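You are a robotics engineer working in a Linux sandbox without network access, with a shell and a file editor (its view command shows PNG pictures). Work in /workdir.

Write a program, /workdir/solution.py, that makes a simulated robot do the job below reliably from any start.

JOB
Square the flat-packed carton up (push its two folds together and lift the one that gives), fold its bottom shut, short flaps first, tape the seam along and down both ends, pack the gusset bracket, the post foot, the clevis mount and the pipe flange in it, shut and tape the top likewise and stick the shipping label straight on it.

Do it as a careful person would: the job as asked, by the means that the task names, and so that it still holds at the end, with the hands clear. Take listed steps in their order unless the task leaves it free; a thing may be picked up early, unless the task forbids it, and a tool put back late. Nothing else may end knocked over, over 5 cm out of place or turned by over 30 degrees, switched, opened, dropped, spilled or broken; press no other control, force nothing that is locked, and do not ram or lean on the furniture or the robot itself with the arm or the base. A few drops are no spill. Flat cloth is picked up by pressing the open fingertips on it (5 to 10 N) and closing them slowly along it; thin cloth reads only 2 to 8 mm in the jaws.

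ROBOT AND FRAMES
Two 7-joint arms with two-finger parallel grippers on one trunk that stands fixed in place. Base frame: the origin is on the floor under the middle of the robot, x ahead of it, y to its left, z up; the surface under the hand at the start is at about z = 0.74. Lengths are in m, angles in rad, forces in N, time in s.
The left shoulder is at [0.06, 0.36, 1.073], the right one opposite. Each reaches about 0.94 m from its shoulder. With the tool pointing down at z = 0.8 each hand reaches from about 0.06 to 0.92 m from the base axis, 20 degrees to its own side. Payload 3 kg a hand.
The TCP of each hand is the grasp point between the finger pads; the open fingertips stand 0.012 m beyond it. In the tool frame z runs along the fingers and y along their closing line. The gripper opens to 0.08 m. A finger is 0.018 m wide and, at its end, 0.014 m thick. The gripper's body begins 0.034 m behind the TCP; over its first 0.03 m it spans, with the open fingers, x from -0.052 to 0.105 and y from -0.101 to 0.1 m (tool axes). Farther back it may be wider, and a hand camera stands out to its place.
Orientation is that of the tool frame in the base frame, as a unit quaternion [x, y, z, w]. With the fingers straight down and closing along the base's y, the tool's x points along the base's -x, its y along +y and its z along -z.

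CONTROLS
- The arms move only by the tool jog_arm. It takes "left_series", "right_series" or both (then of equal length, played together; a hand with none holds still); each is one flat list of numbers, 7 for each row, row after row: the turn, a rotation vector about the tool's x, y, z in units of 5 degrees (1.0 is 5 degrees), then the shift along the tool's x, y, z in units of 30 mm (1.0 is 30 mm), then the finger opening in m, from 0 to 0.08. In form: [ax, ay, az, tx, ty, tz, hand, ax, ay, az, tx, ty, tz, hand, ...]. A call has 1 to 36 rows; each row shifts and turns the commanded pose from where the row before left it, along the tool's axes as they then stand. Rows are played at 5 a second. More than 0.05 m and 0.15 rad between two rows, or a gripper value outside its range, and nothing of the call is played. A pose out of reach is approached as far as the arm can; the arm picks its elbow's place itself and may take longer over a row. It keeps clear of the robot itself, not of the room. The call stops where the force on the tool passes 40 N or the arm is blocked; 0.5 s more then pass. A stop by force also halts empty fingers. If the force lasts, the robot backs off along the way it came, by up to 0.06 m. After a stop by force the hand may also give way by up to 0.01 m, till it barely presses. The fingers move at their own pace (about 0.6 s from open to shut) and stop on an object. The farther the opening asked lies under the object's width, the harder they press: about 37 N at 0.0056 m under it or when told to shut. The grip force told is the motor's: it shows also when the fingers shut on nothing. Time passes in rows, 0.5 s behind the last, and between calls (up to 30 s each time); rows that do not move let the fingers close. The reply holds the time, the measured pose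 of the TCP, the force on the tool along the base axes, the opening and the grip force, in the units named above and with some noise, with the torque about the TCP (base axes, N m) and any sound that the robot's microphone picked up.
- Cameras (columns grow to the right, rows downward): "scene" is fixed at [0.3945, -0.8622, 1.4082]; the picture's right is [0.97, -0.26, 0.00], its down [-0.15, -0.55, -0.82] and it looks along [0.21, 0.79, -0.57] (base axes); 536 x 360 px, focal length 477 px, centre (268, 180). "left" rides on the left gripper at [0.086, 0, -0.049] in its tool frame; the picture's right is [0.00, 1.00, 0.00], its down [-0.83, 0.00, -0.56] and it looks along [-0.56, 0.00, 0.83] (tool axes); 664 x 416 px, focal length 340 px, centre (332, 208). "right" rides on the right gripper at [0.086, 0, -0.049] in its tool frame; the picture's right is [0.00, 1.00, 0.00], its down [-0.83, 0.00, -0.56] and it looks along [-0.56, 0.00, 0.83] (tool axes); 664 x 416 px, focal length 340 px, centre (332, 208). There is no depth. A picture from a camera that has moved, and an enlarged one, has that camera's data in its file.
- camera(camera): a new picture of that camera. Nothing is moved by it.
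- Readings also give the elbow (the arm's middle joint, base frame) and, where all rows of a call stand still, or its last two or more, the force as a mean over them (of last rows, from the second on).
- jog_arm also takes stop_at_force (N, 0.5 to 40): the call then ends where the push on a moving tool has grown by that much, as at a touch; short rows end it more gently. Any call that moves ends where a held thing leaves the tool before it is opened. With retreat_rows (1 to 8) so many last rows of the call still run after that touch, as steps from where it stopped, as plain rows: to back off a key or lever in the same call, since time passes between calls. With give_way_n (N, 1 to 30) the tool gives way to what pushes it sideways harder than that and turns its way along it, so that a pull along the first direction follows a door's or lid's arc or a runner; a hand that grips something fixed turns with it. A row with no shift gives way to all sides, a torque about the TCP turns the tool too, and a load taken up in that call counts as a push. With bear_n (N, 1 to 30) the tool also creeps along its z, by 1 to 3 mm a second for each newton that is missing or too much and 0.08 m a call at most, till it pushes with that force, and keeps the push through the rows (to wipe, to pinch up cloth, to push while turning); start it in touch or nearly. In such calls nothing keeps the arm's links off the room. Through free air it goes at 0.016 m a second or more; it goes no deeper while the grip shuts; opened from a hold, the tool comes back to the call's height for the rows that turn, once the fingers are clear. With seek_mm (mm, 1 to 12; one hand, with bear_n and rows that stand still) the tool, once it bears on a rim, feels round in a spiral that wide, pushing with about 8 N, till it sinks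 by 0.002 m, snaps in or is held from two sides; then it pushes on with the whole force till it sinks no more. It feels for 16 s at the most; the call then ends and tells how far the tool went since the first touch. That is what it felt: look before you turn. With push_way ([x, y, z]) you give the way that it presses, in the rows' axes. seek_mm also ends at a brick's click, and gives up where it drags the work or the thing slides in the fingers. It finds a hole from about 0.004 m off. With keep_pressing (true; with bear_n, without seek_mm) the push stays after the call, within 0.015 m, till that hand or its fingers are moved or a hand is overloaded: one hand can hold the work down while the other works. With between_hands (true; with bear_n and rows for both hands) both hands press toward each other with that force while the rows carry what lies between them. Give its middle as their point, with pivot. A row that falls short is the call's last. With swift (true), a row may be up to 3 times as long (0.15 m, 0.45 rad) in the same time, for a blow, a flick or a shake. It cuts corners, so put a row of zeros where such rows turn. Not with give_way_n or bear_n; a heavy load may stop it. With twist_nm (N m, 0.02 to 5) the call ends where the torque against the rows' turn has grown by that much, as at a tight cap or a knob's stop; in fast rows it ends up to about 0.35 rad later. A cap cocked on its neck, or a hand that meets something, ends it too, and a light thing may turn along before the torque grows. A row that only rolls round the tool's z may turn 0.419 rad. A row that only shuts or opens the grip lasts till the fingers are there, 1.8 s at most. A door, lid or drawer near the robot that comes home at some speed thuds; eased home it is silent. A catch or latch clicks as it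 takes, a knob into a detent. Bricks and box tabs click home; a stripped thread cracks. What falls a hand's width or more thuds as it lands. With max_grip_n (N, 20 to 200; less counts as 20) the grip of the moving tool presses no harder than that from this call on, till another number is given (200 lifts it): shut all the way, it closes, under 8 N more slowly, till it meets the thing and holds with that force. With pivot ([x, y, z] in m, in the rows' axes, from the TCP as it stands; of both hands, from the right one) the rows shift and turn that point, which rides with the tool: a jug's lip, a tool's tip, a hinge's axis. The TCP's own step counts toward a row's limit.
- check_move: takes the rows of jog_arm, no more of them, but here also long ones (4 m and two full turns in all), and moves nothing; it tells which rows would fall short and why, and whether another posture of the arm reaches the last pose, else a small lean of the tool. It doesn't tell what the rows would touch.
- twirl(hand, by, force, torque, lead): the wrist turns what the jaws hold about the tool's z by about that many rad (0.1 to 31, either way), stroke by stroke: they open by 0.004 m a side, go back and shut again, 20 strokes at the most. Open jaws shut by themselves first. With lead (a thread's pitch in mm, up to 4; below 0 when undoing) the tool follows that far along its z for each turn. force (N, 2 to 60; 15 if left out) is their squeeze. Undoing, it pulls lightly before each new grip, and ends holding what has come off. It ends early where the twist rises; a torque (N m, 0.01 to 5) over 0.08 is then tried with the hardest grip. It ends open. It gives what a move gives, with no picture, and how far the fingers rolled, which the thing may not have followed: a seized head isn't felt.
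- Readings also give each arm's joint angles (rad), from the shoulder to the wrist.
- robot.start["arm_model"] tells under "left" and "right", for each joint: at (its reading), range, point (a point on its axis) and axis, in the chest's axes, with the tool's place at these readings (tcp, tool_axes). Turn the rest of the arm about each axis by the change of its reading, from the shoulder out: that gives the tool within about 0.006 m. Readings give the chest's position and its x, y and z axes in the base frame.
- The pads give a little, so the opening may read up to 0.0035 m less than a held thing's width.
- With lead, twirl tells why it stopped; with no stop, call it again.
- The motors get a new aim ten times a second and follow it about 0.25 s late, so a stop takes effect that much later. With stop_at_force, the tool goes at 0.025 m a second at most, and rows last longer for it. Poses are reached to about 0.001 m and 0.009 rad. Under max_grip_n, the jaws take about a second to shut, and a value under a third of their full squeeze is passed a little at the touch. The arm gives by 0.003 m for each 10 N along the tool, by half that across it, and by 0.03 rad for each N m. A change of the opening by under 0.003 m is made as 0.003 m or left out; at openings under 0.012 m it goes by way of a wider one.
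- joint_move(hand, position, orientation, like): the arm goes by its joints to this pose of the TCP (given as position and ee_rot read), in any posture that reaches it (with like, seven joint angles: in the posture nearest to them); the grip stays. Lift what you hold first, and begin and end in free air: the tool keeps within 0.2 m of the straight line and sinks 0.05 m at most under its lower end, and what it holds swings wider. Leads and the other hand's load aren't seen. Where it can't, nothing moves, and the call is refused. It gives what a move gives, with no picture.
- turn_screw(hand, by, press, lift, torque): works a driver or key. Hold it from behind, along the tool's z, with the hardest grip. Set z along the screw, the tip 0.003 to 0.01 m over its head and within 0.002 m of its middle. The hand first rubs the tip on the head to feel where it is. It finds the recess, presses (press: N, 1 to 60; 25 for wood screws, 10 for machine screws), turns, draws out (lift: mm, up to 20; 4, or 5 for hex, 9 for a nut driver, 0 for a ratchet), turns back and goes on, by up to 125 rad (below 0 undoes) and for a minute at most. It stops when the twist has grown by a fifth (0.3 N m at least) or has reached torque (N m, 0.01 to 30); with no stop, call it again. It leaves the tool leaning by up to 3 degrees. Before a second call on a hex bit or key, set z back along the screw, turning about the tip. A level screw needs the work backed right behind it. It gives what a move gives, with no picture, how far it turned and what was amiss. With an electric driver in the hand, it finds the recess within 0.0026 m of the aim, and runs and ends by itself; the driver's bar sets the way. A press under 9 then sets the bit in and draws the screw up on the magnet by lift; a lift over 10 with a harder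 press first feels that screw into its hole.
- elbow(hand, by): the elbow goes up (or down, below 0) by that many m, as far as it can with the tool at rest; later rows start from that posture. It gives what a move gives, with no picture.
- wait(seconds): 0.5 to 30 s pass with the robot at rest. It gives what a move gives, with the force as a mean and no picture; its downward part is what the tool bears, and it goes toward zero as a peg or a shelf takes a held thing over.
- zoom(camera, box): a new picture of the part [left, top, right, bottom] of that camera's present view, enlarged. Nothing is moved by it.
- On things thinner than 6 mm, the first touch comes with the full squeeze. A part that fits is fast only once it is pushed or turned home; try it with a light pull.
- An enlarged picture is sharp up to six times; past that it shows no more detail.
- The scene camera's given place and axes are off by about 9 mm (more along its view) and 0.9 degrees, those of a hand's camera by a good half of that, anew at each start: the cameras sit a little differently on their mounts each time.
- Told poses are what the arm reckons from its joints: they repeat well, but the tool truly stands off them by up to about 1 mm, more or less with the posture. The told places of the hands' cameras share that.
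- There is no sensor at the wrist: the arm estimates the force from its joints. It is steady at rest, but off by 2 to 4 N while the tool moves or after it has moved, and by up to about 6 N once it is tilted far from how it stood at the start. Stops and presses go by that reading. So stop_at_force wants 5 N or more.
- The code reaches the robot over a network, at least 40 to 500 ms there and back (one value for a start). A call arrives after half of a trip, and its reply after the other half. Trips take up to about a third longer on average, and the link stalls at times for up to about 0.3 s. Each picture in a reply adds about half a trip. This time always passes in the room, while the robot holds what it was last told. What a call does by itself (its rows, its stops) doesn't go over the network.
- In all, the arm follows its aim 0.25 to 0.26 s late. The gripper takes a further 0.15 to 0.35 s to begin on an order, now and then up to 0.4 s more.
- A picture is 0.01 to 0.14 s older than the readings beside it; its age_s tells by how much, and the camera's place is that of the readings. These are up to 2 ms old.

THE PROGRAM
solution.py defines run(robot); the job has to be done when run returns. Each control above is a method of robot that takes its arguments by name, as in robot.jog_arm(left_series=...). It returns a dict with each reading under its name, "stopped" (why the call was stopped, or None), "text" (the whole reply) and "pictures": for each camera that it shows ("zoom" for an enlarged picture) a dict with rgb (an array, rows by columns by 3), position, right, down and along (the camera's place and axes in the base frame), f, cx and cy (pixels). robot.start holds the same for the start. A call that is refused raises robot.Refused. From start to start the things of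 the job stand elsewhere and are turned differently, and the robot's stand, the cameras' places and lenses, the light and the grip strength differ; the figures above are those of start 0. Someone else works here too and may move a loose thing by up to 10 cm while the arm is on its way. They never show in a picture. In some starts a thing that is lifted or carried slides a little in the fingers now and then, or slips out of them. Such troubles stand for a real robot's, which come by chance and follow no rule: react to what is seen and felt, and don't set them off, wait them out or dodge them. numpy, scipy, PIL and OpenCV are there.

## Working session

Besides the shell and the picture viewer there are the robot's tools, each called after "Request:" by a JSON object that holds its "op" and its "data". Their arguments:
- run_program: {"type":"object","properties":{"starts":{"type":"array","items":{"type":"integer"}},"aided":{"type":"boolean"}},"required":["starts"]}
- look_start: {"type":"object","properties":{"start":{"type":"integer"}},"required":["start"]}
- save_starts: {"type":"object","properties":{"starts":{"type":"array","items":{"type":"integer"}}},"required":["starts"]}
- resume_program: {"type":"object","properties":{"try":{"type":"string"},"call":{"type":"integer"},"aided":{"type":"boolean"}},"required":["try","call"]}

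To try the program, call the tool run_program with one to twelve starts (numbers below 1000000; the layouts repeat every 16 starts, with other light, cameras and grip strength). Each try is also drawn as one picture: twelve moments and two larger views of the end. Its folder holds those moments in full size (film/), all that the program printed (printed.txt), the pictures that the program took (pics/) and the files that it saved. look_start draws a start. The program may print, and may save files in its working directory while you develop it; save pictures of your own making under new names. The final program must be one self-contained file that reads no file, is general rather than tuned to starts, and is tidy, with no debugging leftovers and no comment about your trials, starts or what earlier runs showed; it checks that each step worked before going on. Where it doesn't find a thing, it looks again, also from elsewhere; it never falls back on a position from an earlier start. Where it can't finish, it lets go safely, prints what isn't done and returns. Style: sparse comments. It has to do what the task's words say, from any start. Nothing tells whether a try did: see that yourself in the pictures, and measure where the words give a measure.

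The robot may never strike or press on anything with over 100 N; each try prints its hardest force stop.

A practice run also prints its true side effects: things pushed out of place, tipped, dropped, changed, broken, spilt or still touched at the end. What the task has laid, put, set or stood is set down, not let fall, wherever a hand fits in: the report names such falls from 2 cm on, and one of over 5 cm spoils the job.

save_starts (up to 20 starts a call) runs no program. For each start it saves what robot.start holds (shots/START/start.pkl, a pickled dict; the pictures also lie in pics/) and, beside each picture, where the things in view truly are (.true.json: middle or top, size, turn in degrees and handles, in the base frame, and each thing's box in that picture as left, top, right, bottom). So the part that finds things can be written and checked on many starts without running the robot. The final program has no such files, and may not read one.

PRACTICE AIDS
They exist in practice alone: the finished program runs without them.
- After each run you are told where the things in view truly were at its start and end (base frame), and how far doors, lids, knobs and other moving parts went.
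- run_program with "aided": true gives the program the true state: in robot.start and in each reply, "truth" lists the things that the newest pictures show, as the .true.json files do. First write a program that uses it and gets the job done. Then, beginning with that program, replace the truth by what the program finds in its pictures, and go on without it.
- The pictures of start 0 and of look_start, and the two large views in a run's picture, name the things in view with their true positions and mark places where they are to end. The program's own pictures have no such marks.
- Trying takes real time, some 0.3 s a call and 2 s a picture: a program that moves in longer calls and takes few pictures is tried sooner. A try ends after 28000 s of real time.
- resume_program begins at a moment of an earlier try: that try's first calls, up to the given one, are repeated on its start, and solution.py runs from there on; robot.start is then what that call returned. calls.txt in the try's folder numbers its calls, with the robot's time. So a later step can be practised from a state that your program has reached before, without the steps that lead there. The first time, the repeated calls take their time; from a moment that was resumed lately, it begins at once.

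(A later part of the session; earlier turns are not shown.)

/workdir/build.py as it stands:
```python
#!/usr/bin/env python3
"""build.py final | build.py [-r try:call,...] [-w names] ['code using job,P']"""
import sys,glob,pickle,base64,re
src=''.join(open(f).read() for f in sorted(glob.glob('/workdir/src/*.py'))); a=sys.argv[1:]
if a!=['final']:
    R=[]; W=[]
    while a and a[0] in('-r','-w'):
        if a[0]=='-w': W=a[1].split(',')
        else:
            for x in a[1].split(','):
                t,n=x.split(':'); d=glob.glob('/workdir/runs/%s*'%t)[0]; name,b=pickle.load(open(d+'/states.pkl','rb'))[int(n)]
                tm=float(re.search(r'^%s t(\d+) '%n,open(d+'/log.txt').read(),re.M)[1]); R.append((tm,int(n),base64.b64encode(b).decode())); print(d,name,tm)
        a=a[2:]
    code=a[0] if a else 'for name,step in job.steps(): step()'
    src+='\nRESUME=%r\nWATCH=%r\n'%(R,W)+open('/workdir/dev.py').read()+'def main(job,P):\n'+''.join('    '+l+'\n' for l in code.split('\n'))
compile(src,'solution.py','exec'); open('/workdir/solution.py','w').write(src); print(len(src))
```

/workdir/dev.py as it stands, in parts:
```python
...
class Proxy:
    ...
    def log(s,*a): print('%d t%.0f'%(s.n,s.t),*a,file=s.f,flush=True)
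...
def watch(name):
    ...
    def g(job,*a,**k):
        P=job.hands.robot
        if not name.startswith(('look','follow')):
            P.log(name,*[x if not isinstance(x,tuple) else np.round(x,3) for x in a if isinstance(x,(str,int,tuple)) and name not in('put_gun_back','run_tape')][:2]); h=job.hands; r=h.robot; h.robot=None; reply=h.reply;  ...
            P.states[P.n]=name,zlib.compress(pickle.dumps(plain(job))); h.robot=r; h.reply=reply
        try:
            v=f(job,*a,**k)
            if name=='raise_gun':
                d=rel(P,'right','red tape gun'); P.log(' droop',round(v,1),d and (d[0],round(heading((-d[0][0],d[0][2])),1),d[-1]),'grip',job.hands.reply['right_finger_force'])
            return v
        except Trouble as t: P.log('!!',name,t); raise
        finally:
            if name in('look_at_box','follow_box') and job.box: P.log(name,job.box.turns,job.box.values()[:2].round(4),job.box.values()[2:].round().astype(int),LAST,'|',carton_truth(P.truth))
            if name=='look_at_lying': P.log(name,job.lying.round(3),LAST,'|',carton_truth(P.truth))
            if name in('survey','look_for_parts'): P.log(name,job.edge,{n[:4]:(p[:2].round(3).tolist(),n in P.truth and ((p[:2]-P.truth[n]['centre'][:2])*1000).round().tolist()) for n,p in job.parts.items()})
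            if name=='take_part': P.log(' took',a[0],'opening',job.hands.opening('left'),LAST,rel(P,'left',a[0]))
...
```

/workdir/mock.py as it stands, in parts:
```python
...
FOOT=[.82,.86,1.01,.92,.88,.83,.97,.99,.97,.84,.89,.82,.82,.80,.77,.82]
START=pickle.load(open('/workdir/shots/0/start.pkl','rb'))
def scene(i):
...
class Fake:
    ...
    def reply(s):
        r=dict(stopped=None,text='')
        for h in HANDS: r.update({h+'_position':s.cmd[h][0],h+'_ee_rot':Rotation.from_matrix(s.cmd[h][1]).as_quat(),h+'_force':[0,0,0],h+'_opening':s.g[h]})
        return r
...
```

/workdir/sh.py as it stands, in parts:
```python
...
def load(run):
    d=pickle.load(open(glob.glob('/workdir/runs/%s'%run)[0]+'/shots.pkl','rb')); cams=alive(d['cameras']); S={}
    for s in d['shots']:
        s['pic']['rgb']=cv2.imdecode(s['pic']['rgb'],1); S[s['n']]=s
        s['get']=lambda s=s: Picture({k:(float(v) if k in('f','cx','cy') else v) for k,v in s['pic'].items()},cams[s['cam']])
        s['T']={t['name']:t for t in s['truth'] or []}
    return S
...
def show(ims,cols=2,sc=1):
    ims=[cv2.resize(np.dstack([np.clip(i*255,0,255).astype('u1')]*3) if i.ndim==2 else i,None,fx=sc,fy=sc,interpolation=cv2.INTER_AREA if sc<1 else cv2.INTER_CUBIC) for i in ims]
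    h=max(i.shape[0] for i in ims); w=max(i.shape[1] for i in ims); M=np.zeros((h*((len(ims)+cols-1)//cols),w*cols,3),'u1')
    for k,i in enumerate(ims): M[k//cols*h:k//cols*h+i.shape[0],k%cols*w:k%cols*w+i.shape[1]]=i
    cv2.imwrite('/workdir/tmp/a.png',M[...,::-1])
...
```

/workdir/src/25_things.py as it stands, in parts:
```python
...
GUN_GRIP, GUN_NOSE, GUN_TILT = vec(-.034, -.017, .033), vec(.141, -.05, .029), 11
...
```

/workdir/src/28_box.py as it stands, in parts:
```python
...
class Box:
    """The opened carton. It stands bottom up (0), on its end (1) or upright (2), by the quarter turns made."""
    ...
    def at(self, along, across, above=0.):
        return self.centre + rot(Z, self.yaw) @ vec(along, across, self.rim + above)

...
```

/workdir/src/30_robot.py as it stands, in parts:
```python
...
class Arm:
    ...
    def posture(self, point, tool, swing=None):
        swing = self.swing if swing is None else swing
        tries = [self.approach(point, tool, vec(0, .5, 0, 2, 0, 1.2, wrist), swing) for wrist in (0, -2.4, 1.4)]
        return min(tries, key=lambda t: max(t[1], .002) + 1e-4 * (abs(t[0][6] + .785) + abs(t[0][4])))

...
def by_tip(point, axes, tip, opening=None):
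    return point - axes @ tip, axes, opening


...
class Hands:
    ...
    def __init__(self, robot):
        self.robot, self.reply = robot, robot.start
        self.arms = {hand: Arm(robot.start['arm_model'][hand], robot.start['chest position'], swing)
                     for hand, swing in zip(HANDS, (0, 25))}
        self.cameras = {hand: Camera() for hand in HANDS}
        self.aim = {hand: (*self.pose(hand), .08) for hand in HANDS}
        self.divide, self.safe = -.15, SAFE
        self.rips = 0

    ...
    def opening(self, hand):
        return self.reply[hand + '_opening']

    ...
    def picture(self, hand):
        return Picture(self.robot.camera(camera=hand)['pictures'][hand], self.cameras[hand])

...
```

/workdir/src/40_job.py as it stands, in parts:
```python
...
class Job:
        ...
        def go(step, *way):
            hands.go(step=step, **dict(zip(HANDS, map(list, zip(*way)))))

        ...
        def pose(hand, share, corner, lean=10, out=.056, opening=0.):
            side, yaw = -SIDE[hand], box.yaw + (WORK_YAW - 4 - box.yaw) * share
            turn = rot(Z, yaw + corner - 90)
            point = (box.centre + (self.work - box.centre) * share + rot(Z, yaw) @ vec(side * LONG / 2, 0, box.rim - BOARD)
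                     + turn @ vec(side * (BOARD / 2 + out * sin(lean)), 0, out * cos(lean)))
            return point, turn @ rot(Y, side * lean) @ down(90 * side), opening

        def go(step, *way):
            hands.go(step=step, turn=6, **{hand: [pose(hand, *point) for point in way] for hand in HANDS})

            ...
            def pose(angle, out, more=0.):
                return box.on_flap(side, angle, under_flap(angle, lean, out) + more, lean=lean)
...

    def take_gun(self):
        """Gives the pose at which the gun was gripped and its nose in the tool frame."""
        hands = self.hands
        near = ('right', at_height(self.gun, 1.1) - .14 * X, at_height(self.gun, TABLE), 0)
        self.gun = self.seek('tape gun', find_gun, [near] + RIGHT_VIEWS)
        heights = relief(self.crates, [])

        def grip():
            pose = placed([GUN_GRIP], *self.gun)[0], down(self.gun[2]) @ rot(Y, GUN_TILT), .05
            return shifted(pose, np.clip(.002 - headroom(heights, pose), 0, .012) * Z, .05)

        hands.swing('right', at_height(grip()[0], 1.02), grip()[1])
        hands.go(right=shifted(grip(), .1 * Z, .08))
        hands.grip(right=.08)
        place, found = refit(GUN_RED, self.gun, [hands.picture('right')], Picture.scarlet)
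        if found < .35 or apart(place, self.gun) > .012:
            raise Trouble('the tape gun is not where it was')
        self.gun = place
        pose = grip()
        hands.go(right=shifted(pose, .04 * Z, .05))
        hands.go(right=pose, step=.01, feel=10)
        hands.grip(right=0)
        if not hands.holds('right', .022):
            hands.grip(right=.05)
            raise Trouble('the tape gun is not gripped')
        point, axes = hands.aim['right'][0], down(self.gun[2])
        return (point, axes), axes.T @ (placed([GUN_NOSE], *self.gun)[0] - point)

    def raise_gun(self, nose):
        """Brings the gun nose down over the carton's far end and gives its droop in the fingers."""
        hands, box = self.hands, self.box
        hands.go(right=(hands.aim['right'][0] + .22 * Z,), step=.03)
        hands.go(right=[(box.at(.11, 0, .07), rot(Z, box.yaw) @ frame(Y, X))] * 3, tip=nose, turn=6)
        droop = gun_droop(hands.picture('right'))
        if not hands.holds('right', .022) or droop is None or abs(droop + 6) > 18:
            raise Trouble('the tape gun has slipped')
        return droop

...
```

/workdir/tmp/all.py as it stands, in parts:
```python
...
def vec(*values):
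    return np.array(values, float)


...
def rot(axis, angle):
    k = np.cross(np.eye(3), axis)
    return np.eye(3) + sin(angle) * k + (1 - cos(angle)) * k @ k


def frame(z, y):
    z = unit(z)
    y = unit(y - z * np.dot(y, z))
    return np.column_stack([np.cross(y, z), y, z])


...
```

```bash
cd /workdir && grep -E "SPY|heard|!!|look_at" runs/062*/log.txt | cut -c1-150; cat > tmp/v.py <<'E'
exec(open('/workdir/sh.py').read())
S=load(sys.argv[1]); k=int(sys.argv[2])
show([S[n]['pic']['rgb'] for n in list(S)[-k:]],2,float(sys.argv[3]) if sys.argv[3:] else .8)
E
python3 tmp/v.py '062*' 4
```

```text
215 t377 SPY R [137.  -3. -46.] [-36.  18.   3.] ([0.554, -0.25, 0.866], -31.0) [ 3. -1. -7.] [ 0.32 -0.07  0.03]
216 t379   > heard: rip
216 t379 SPY R [119.  -3. -48.] [-36.  19.   3.] ([0.554, -0.25, 0.866], -31.0) [ 8. -1. -7.] [ 0.34 -0.01 -0.46]
217 t385 SPY R [88. -3. 18.] [-37.  17.   3.] ([0.554, -0.25, 0.866], -31.0) [ 5. -1. -8.] [0.5  0.09 0.23]
218 t387   > heard: snap, rip
218 t387 SPY R [82. -2. 16.] [-36.  18.   4.] ([0.555, -0.249, 0.866], -31.0) [ 5. -1. 12.] [0.25 0.19 0.07]
219 t388 SPY R [82. -2. 17.] [-36.  17.   4.] ([0.554, -0.249, 0.866], -31.0) [ 4. -0.  3.] [0.33 0.22 0.08]
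220 t391   > heard: rip
220 t391 SPY R [44. -2. 16.] [-36.  17.   4.] ([0.554, -0.249, 0.866], -31.0) [ 6. -1.  4.] [0.49 0.18 0.07]
221 t396 SPY L [44. -2. 17.] [-37.  17.   4.] ([0.555, -0.249, 0.866], -31.0) [ 4. -1.  4.] [0.35 0.14 0.29]
222 t398 SPY L [44. -2. 16.] [-37.  17.   4.] ([0.555, -0.249, 0.866], -31.0) [ 5. -1.  3.] [0.34 0.14 0.26]
223 t404   > heard: rip, rip, rip, rip
223 t404 SPY R [-97.  -3.  16.] [-36.  18.   3.] ([0.555, -0.249, 0.866], -31.0) [ 6. -2.  3.] [ 0.54  0.19 -0.01]
224 t409 SPY R [-121.   -4.   -7.] [-36.  18.   3.] ([0.555, -0.249, 0.866], -31.0) [ 4. -2. -6.] [0.33 0.3  0.31]
225 t410 SPY R [-117.   -3.  -11.] [-37.  17.   3.] ([0.555, -0.25, 0.866], -31.0) [-0. -1. -6.] [0.28 0.18 0.71]
226 t411 SPY R [-114.   -4.  -11.] [-37.  17.   3.] ([0.555, -0.25, 0.866], -31.0) [-1. -0. -8.] [0.12 0.3  0.59]
227 t413 SPY R [-111.   -3.  -10.] [-38.  15.   3.] ([0.555, -0.25, 0.866], -31.0) [-1. -1. -8.] [-0.11  0.07  0.74]
228 t413 SPY R [-108.   -3.  -10.] [-38.  14.   3.] ([0.556, -0.25, 0.866], -31.0) [-2. -1. -8.] [0.01 0.04 0.67]
229 t414 SPY R [-105.   -3.  -11.] [-39.  13.   3.] ([0.556, -0.25, 0.866], -31.0) [-1. -1. -8.] [-0.19  0.29  0.8 ]
229 t414 !! run_tape the roller does not meet the wall
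230 t418   > heard: snap
230 t418 SPY L [  46. -249.   29.] [-38.  12.   4.] ([0.614, -0.297, 0.866], -17.0) [ 2.  0. -8.] [-0.05  0.23  0.3 ]
231 t420 SPY L [  47. -252.   30.] [-39.  13.   4.] ([0.614, -0.297, 0.866], -17.0) [ 3. -1. -8.] [-0.01  0.27  0.41]
232 t421 SPY L [  48. -253.   30.] [-38.  12.   4.] ([0.614, -0.297, 0.866], -17.0) [ 3. -1. -8.] [-0.06  0.32  0.26]Traceback (most recent call last):
  File "/workdir/tmp/v.py", line 3, in <module>
    show([S[n]['pic']['rgb'] for n in list(S)[-k:]],2,float(sys.argv[3]) if sys.argv[3:] else .8)
    ~~~~^^^^^^^^^^^^^^^^^^^^^^^^^^^^^^^^^^^^^^^^^^^^^^^^^^^^^^^^^^^^^^^^^^^^^^^^^^^^^^^^^^^^^^^^^
  File "<string>", line 26, in show
ValueError: max() iterable argument is empty
```

View /workdir/tmp/a.png

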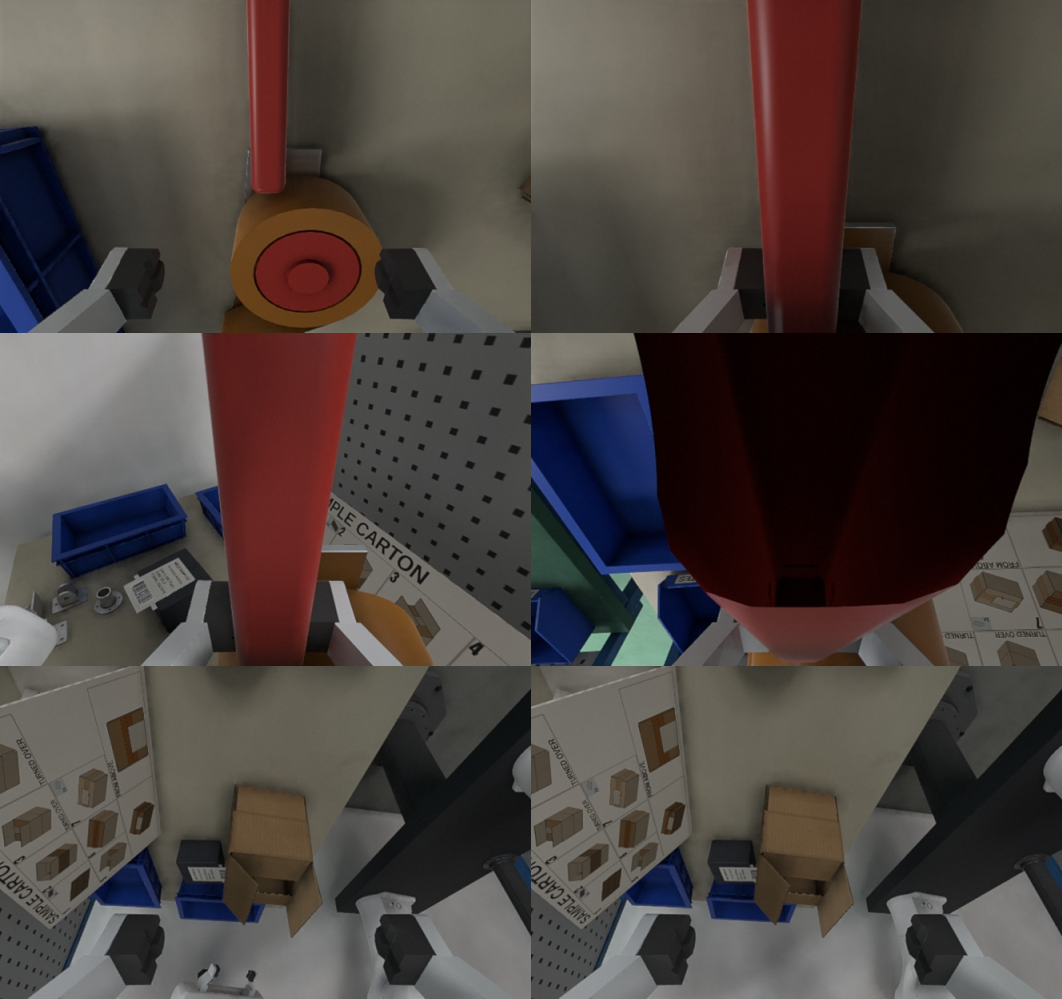

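```bash
cd /workdir
grep -hE "T press_on_top" runs/05[3-8]*/log.txt | awk '{print $6,$7,$8,$9,$10,$11,$12,$13,$14,$15,$16}' | tr -d '[]' | awk '{printf "%s ", $3}'; echo; for r in 058_start7 058_start14; do awk '/ run_tape/{printf "\n"} /heard/{sub(/.*heard:/,""); n=gsub(/rip/,""); gsub(/[ ,]/,""); printf "%s%s ", n,$0} /T press/{printf "|%s ", substr($4,10,1)}' runs/$r/log.txt; done; echo
cat > tmp/c1.py <<'E'
h=job.hands; box=job.box; nose=(GUN_NOSE-GUN_GRIP)*(-1,1,-1); M=rot(Z,box.yaw).T
def roll(step,*way):
    r0=h.rips; h.go(right=[(box.at(a,0,b),rot(Z,box.yaw)@rot(Y,-l)@frame(Y,X)) for a,b,l in way],tip=nose,step=step,turn=5); p,R=h.pose('right')
    return '%d:%.2f/%.1f%s'%((M@(p+R@nose-box.at(0,0)))[0]*1000,(R.T@h.reply['right_moment'])[2],h.opening('right')*1000,'R'*(h.rips-r0))
for lean in (-25,-35,-45,-55):
    roll(.03,(.16,.03,lean),(.14,-.055,lean)); o=[roll(.003,(a,-.055,lean)) for a in (.128,.123,.12,.118,.116,.114,.111,.108)]
    P.log('X',lean,*o); P.log('X  up',*[roll(.004,(.108,b,lean)) for b in (-.04,-.025,-.01)]); roll(.01,(.14,-.01,lean)); roll(.03,(.2,.1,-10))
E
./build.py -r 058_start15:214 "$(cat tmp/c1.py)"
```

```text
shift shift shift shift shift shift shift shift shift shift shift shift shift shift shift shift shift shift shift shift shift shift shift shift shift shift shift shift shift shift shift shift shift 

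1 |w 2 1 |t |t 2 4 1 |w |w 1 |w |w |w 1 0snap 
1 |w 1 1 |t 2 4 1 |w 1 |w |w |w 2snap 0snap 
1 |w 1 1 |t |t 2 4 1 |w 1 0snap 
1 |w 2 1 |t |t 2 4 1 |w 3snap 0snap 
/workdir/runs/058_start15 run_tape 375.0
87112
```

Request:
{"op": "resume_program", "data": {"try": "058_start15", "call": 214}}

```text
start 15: the program ran to its end; ended at 443 s after 57 calls; force stops 0; side effects: ship gun is still touched; picture: runs/063_start15/film.png
truly, at the start (base frame, m): flat-packed carton middle [0.596, -0.159, 0.742], turned -114.0 degrees; gusset bracket middle [0.486, 0.034, 0.759], turned 119.0 degrees; flat-packed carton inside top [0.556, -0.141, 0.818], turned -114.0 degrees; post foot middle [0.481, 0.147, 0.759], turned 0.0 degrees; clevis mount middle [0.57, 0.084, 0.759], turned -72.0 degrees; pipe flange middle [0.592, 0.173, 0.758], turned 0.0 degrees; shipping label middle [0.697, 0.101, 0.815], turned -81.0 degrees; flat-packed carton back wall middle [0.534, -0.296, 0.751], turned to 178.0 degrees (shut 90.0, open 0.0); flat-packed carton back bottom flap middle [0.453, -0.259, 0.751], turned to 0.0 degrees (shut 90.0, open 0.0); flat-packed carton right wall middle [0.522, -0.323, 0.744], turned to 2.0 degrees (shut 90.0, open 0.0); flat-packed carton right bottom flap middle [0.445, -0.288, 0.744], turned to -0.0 degrees (shut 90.0, open 0.0); flat-packed carton back top flap middle [0.615, -0.333, 0.751], turned to 0.0 degrees (shut 90.0, open 0.0); small crate middle [0.66, 0.38, 0.777], turned 1.0 degrees; flat-packed carton right top flap middle [0.599, -0.358, 0.744], turned to -0.0 degrees (shut 90.0, open 0.0); flat-packed carton front bottom flap middle [0.516, -0.122, 0.742], turned to 0.0 degrees (shut 90.0, open 0.0);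 flat-packed carton left wall middle [0.609, -0.132, 0.748], turned to 2.0 degrees (shut 90.0, open 0.0)
truly, at the end (base frame, m): flat-packed carton middle [0.554, -0.248, 0.866], turned -31.0 degrees; gusset bracket middle [0.441, 0.225, 0.759], turned 180.0 degrees; flat-packed carton inside top [0.594, -0.182, 0.911], turned -31.0 degrees; post foot middle [0.481, 0.147, 0.759], turned 0.0 degrees; clevis mount middle [0.522, 0.225, 0.759], turned 0.0 degrees; pipe flange middle [0.592, 0.173, 0.758], turned 0.0 degrees; shipping label middle [0.697, 0.101, 0.815], turned -81.0 degrees; red tape gun middle [0.829, -0.402, 1.136], turned 153.0 degrees; flat-packed carton back bottom flap middle [0.624, -0.143, 0.944], turned to 46.1 degrees (shut 90.0, open 0.0); flat-packed carton left bottom flap middle [0.537, -0.149, 0.914], turned to 88.5 degrees (shut 90.0, open 0.0); flat-packed carton left wall middle [0.505, -0.128, 0.866], turned to 87.6 degrees (shut 90.0, open 0.0); flat-packed carton back wall middle [0.638, -0.119, 0.866], turned to 92.4 degrees (shut 90.0, open 0.0); flat-packed carton front bottom flap middle [0.569, -0.224, 0.944], turned to 46.0 degrees (shut 90.0, open 0.0); flat-packed carton right bottom flap middle [0.656, -0.217, 0.914], turned to 88.5 degrees (shut 90.0, open 0.0); flat-packed carton left top flap middle [0.504, -0.128, 0.782], turned to -1.1 degrees (shut 90.0, open 0.0); label feeder middle [0.722, 0.105, 0.777], turned -81.0 degrees
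truly, parts that move: flat-packed carton back wall turns from 90 (shut) to 0 (open) degrees: 178 at the start, 92.4 to 178 on the way, 92.4 at the end; flat-packed carton back bottom flap turns from 90 (shut) to 0 (open) degrees: 0 at the start, 0 to 90 on the way, 46.1 at the end; flat-packed carton right wall turns from 90 (shut) to 0 (open) degrees: 2 at the start, 2 to 87.4 on the way, 87.4 at the end; flat-packed carton right bottom flap turns from 90 (shut) to 0 (open) degrees: -0 at the start, -0 to 89.7 on the way, 88.5 at the end; flat-packed carton back top flap turns from 90 (shut) to 0 (open) degrees: 0 at the start, 0 to 0 on the way, 0 at the end; flat-packed carton right top flap turns from 90 (shut) to 0 (open) degrees: -0 at the start, -0 to -0 on the way, -0 at the end; flat-packed carton front bottom flap turns from 90 (shut) to 0 (open) degrees: 0 at the start, 0 to 90 on the way, 46 at the end; flat-packed carton left wall turns from 90 (shut) to 0 (open) degrees: 2 at the start, 2 to 87.6 on the way, 87.6 at the end
```

```bash
cd /workdir && grep -E " X |snap|!!|STOP|Err" runs/063*/log.txt | cut -c1-200
```

```text
223 t384 X -25 128:0.24/22.0 124:-0.18/22.0 123:-0.56/22.1 122:-0.62/22.3 119:-0.48/22.5 118:-0.48/22.7 115:-0.61/23.1 112:-0.54/23.4
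226 t388 X  up 111:-0.46/23.5 111:-0.56/23.5 111:-0.48/23.5
237 t400 X -35 128:-0.13/22.0 125:-0.19/22.0 124:-0.48/22.1 122:-0.60/22.3 119:-0.50/22.7 118:-0.65/23.0 115:-0.41/23.4 112:-0.46/23.8
240 t404 X  up 111:-0.39/23.9 111:-0.32/23.9 111:-0.28/23.9
251 t416 X -45 128:-0.02/22.0 127:-0.69/22.0 123:-0.46/22.5 122:-0.49/22.7 120:-0.34/23.1 119:-0.36/23.2 116:-0.61/23.8 112:-0.57/24.5
254 t420 X  up 111:-0.64/24.6 111:-0.62/24.6 111:-0.49/24.6R
256 t423   > heard: snap
265 t433 X -55 130:-0.23/22.0 127:-0.56/22.5 124:-0.64/23.0 122:-0.61/23.4 120:-0.67/23.9 119:-0.66/24.4 116:-0.66/24.9 113:-0.77/25.6
268 t437 X  up 112:-0.59/25.8 111:-0.47/25.9 111:-0.53/25.9R
270 t441   > heard: snap
```

```bash
cd /workdir && cat > tmp/c1.py <<'E'
h=job.hands; box=job.box; nose=(GUN_NOSE-GUN_GRIP)*(-1,1,-1); M=rot(Z,box.yaw).T
def roll(step,*way,y=0):
    r0=h.rips; h.go(right=[(box.at(a,y,b),rot(Z,box.yaw)@rot(Y,-l)@frame(Y,X)) for a,b,l in way],tip=nose,step=step,turn=5); p,R=h.pose('right')
    return '%d:%.2f/%.1f%s'%((M@(p+R@nose-box.at(0,0)))[0]*1000,(R.T@h.reply['right_moment'])[2],h.opening('right')*1000,'R'*(h.rips-r0))
for lean,y in ((-25,-.04),(-42,.04),(-55,0)):
    roll(.03,(.16,.03,lean),(.14,-.036,lean),y=y); o=[roll(.003,(a,-.036,lean),y=y) for a in (.133,.129,.126,.123,.12,.117)]
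    P.log('X',lean,*o); P.log('X  up',*[roll(.004,(.117,b,lean),y=y) for b in (-.026,-.016,-.006,.002)]); roll(.01,(.14,.002,lean),y=y); roll(.03,(.2,.1,-10))
    roll(.03,(.24,-.03,0),y=-.13); h.picture('right'); roll(.03,(.2,.1,-10))
E
./build.py -r 058_start15:214 "$(cat tmp/c1.py)"
```

```text
/workdir/runs/058_start15 run_tape 375.0
87225
```

Request:
{"op": "resume_program", "data": {"try": "058_start15", "call": 214}}

```text
start 15: the program ran to its end; ended at 435 s after 49 calls; force stops 0; side effects: ship gun is still touched; picture: runs/064_start15/film.png
truly, at the start (base frame, m): flat-packed carton middle [0.596, -0.159, 0.742], turned -114.0 degrees; gusset bracket middle [0.486, 0.034, 0.759], turned 119.0 degrees; flat-packed carton inside top [0.556, -0.141, 0.818], turned -114.0 degrees; post foot middle [0.481, 0.147, 0.759], turned 0.0 degrees; clevis mount middle [0.57, 0.084, 0.759], turned -72.0 degrees; pipe flange middle [0.592, 0.173, 0.758], turned 0.0 degrees; shipping label middle [0.697, 0.101, 0.815], turned -81.0 degrees; flat-packed carton back wall middle [0.534, -0.296, 0.751], turned to 178.0 degrees (shut 90.0, open 0.0); flat-packed carton back bottom flap middle [0.453, -0.259, 0.751], turned to 0.0 degrees (shut 90.0, open 0.0); flat-packed carton right wall middle [0.522, -0.323, 0.744], turned to 2.0 degrees (shut 90.0, open 0.0); flat-packed carton right bottom flap middle [0.445, -0.288, 0.744], turned to -0.0 degrees (shut 90.0, open 0.0); flat-packed carton back top flap middle [0.615, -0.333, 0.751], turned to 0.0 degrees (shut 90.0, open 0.0); small crate middle [0.66, 0.38, 0.777], turned 1.0 degrees; flat-packed carton right top flap middle [0.599, -0.358, 0.744], turned to -0.0 degrees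 (shut 90.0, open 0.0); flat-packed carton front bottom flap middle [0.516, -0.122, 0.742], turned to 0.0 degrees (shut 90.0, open 0.0); flat-packed carton left wall middle [0.609, -0.132, 0.748], turned to 2.0 degrees (shut 90.0, open 0.0)
truly, at the end (base frame, m): flat-packed carton middle [0.555, -0.248, 0.866], turned -31.0 degrees; gusset bracket middle [0.441, 0.225, 0.759], turned 180.0 degrees; flat-packed carton inside top [0.594, -0.182, 0.911], turned -31.0 degrees; post foot middle [0.481, 0.147, 0.759], turned 0.0 degrees; clevis mount middle [0.522, 0.225, 0.759], turned 0.0 degrees; pipe flange middle [0.592, 0.173, 0.758], turned 0.0 degrees; shipping label middle [0.697, 0.101, 0.815], turned -81.0 degrees; red tape gun middle [0.831, -0.402, 1.141], turned 149.0 degrees; flat-packed carton back bottom flap middle [0.624, -0.142, 0.944], turned to 46.1 degrees (shut 90.0, open 0.0); flat-packed carton left bottom flap middle [0.537, -0.149, 0.914], turned to 88.5 degrees (shut 90.0, open 0.0); flat-packed carton left wall middle [0.505, -0.128, 0.866], turned to 87.7 degrees (shut 90.0, open 0.0); flat-packed carton back wall middle [0.639, -0.119, 0.866], turned to 92.3 degrees (shut 90.0, open 0.0); flat-packed carton front bottom flap middle [0.569, -0.224, 0.944], turned to 45.9 degrees (shut 90.0, open 0.0); flat-packed carton right bottom flap middle [0.656, -0.217, 0.914], turned to 88.5 degrees (shut 90.0, open 0.0); flat-packed carton left top flap middle [0.504, -0.128, 0.782], turned to -1.1 degrees (shut 90.0, open 0.0); label feeder middle [0.722, 0.105, 0.777], turned -81.0 degrees
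truly, parts that move: flat-packed carton back wall turns from 90 (shut) to 0 (open) degrees: 178 at the start, 92.3 to 178 on the way, 92.3 at the end; flat-packed carton back bottom flap turns from 90 (shut) to 0 (open) degrees: 0 at the start, 0 to 90 on the way, 46.1 at the end; flat-packed carton right wall turns from 90 (shut) to 0 (open) degrees: 2 at the start, 2 to 87.7 on the way, 87.7 at the end; flat-packed carton right bottom flap turns from 90 (shut) to 0 (open) degrees: -0 at the start, -0 to 89.7 on the way, 88.5 at the end; flat-packed carton back top flap turns from 90 (shut) to 0 (open) degrees: 0 at the start, 0 to 0 on the way, 0 at the end; flat-packed carton right top flap turns from 90 (shut) to 0 (open) degrees: -0 at the start, -0 to -0 on the way, -0 at the end; flat-packed carton front bottom flap turns from 90 (shut) to 0 (open) degrees: 0 at the start, 0 to 90 on the way, 45.9 at the end; flat-packed carton left wall turns from 90 (shut) to 0 (open) degrees: 2 at the start, 2 to 87.7 on the way, 87.7 at the end
```

```bash
cd /workdir && grep -E " X |snap|!!|STOP|Err" runs/064*/log.txt | cut -c1-200; python3 tmp/v.py '064*' 3 .7
```

```text
221 t382 X -25 133:0.17/22.0 130:0.09/22.0 125:-0.02/22.0 124:0.07/22.0 122:-0.27/22.0 121:-0.43/22.1
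225 t386 X  up 121:-0.38/22.1 121:-0.41/22.3 120:-0.48/22.3 120:-0.44/22.3
237 t401 X -42 133:0.02/22.0 129:-0.07/22.0 126:0.10/22.0 126:-0.23/22.0 123:-0.42/22.3 121:-0.52/22.5
241 t406 X  up 120:-0.37/22.8 120:-0.49/22.8 120:-0.43/22.8 120:-0.36/22.8
253 t421 X -55 134:-0.12/22.0 130:-0.13/22.0 126:-0.20/22.0 125:-0.23/22.0 124:-0.41/22.0R 122:-0.59/22.4
257 t425 X  up 120:-0.56/22.8 120:-0.46/23.0R 120:-0.53/23.0 120:-0.48/23.0R
259 t429   > heard: snap
```

View /workdir/tmp/a.png

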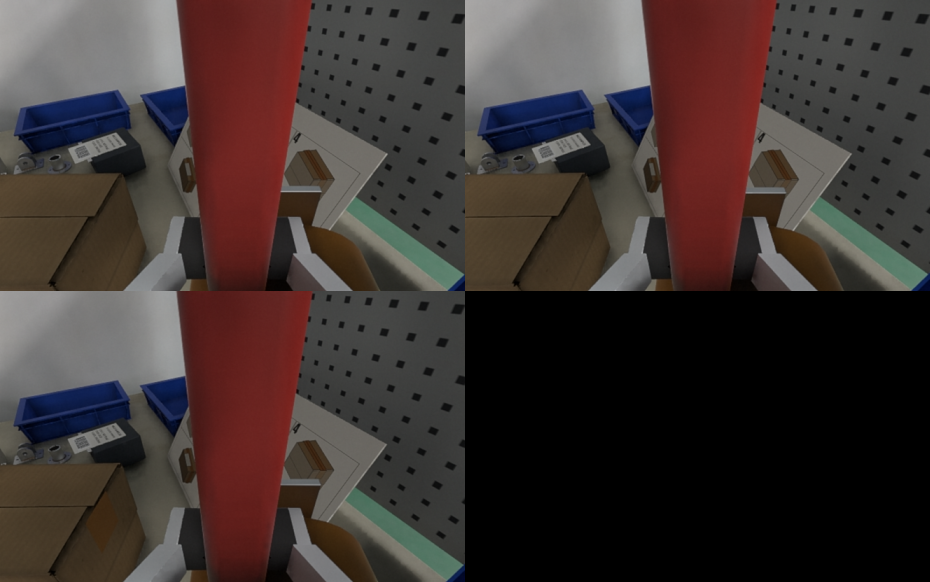

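```bash
cd /workdir
cat > tmp/t3.py <<'E'
exec(open('/workdir/sh.py').read())
S=pickle.load(open('/workdir/shots/0/start.pkl','rb')); A=Arm(S['arm_model']['right'],S['chest position'],25)
nose=vec(-.175,-.033,0)
def ok(x,y,yaw,th,turns,along,above,lean,sw):
    b=Box(turns,x,y,yaw); p,R,_=by_tip(b.at(along,0,above),rot(Z,yaw)@rot(Y,-lean)@frame(Y,X)@rot(Y,-th),rot(Y,th)@nose)
    q,e=A.posture(p,R,sw); return e<.001 and .55<q[3]<2.9 and q[5]>-.4 and abs(q[:,None]-A.limits).min()>.08
def edge(f,a,b):
    for _ in range(6):
        m=(a+b)/2
        if f(m): a=m
        else: b=m
    return a
for t in (0,2):
 for y in (-.18,-.14):
  for yaw in (-26,-32):
    o=[]
    for th in (0,-10):
        hi=edge(lambda x:all(ok(x,y,yaw,th,t,.128,a,-54,25) for a in(.02,-.047)),.55,.75)
        lo=edge(lambda x:all(any(ok(x,y,yaw,th,t,al,ab,le,sw) for sw in(45,25,70)) for al,ab,le in((-.127,-.006,56),(-.114,-.043,58))),.66,.45)
        o.append('th%d %.3f-%.3f'%(th,lo,hi))
    print(t,y,yaw,*o)
E
python3 tmp/t3.py; grep -ho "grip [0-9.]*" runs/05*/log.txt | awk '{print int($2)}' | sort -n | uniq | tr '\n' ' '
```

```text
0 -0.18 -26 th0 0.568-0.641 th-10 0.565-0.684
0 -0.18 -32 th0 0.578-0.672 th-10 0.545-0.712
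0 -0.14 -26 th0 0.565-0.647 th-10 0.532-0.691
0 -0.14 -32 th0 0.604-0.681 th-10 0.519-0.716
2 -0.18 -26 th0 0.565-0.650 th-10 0.555-0.672
2 -0.18 -32 th0 0.555-0.681 th-10 0.539-0.697
2 -0.14 -26 th0 0.542-0.656 th-10 0.522-0.675
2 -0.14 -32 th0 0.529-0.688 th-10 0.506-0.700
0 20 21 24 25 27 
```

```bash
cd /workdir && for d in runs/054* runs/055* runs/056* runs/057*; do echo "${d##*/} $(grep -E 'left the tool|thud|droop|raise_gun$|take_gun$' $d/log.txt | sed -E 's/the commanded.*//; s/^([0-9]+) t([0-9]+) +/\2:/; s/take_gun/T/; s/raise_gun/R/; s/> stopped in row/row/; s/\(right hand\): the held thing//; s/\(array.*grip/g/; s/!! .*//; s/> heard://' | tr '\n' ' ' | cut -c1-260)"; done; grep -B6 -A2 "left the tool" runs/058_start7/log.txt | cut -c1-140 | head -12; tail -8 runs/058_start7/calls.txt
```

```text
054_start1 310:T 326:R 405:T 422:R 503:T 520:R 
054_start12 316:T 337:R 355: thud 355:row 19  left the tool 355: 355: 
054_start14 369:T 386:R 467:T 487:R 568:T 584:R 
054_start15 375:T 389:R 462:T 476:R 550:T 564:R 582: thud 582:row 21  left the tool 582: 582: 
054_start2 349:T 364:R 442:T 457:R 537:T 552:R 554:row 4  left the tool 554: 
054_start3 429:T 444:R 524:T 540:R 621:T 636:R 
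054_start4 347:T 361:R 436:T 451:R 526:T 540:R 
054_start7 384:T 402:R 479:T 496:R 575:T 592:R 
054_start8 307:T 321:R 400:T 415:R 494:T 509:R 
054_start9 378:T 392:R 468:T 483:R 560:T 575:R 595: thud 595:row 5  left the tool 595: 595: 
055_start4 
056_start2 350:T 364:R 372:droop -0.1 g 20.4 
057_start15 375:T 389:R 397:droop 9.2 g 21.1 
464 t910   T press_on_wall [-108    0  -17] shift [9 0 0] F [-7 -3 -1] [1 0 9]
465 t913   > heard: rip, snap, rip
466 t915   > heard: snap
470 t920 put_gun_back
488 t956 look_at_box 2 [ 0.6205 -0.1502] [-29  94  90  90  91  93] [0.81] | C[ 0.586 -0.22   0.792] y151 t90 bB:90 bt:90 bw:93 ft:90 lt:90 l
488 t956 take_label
495 t972   > stopped in row 6 (left hand): the held thing left the tool
495 t972 !! take_label stopped in row 6 (left hand): the held thing left the tool; the commanded pose is now the measured one
495 t972 STOPPED stopped in row 6 (left hand): the held thing left the tool; the commanded pose is now the measured one
488 960.5 s joint_move
489 961.7 s jog_arm
490 962.0 s camera
491 965.5 s joint_move
492 967.9 s jog_arm
493 969.8 s jog_arm
494 972.1 s jog_arm
495 973.9 s jog_arm
```

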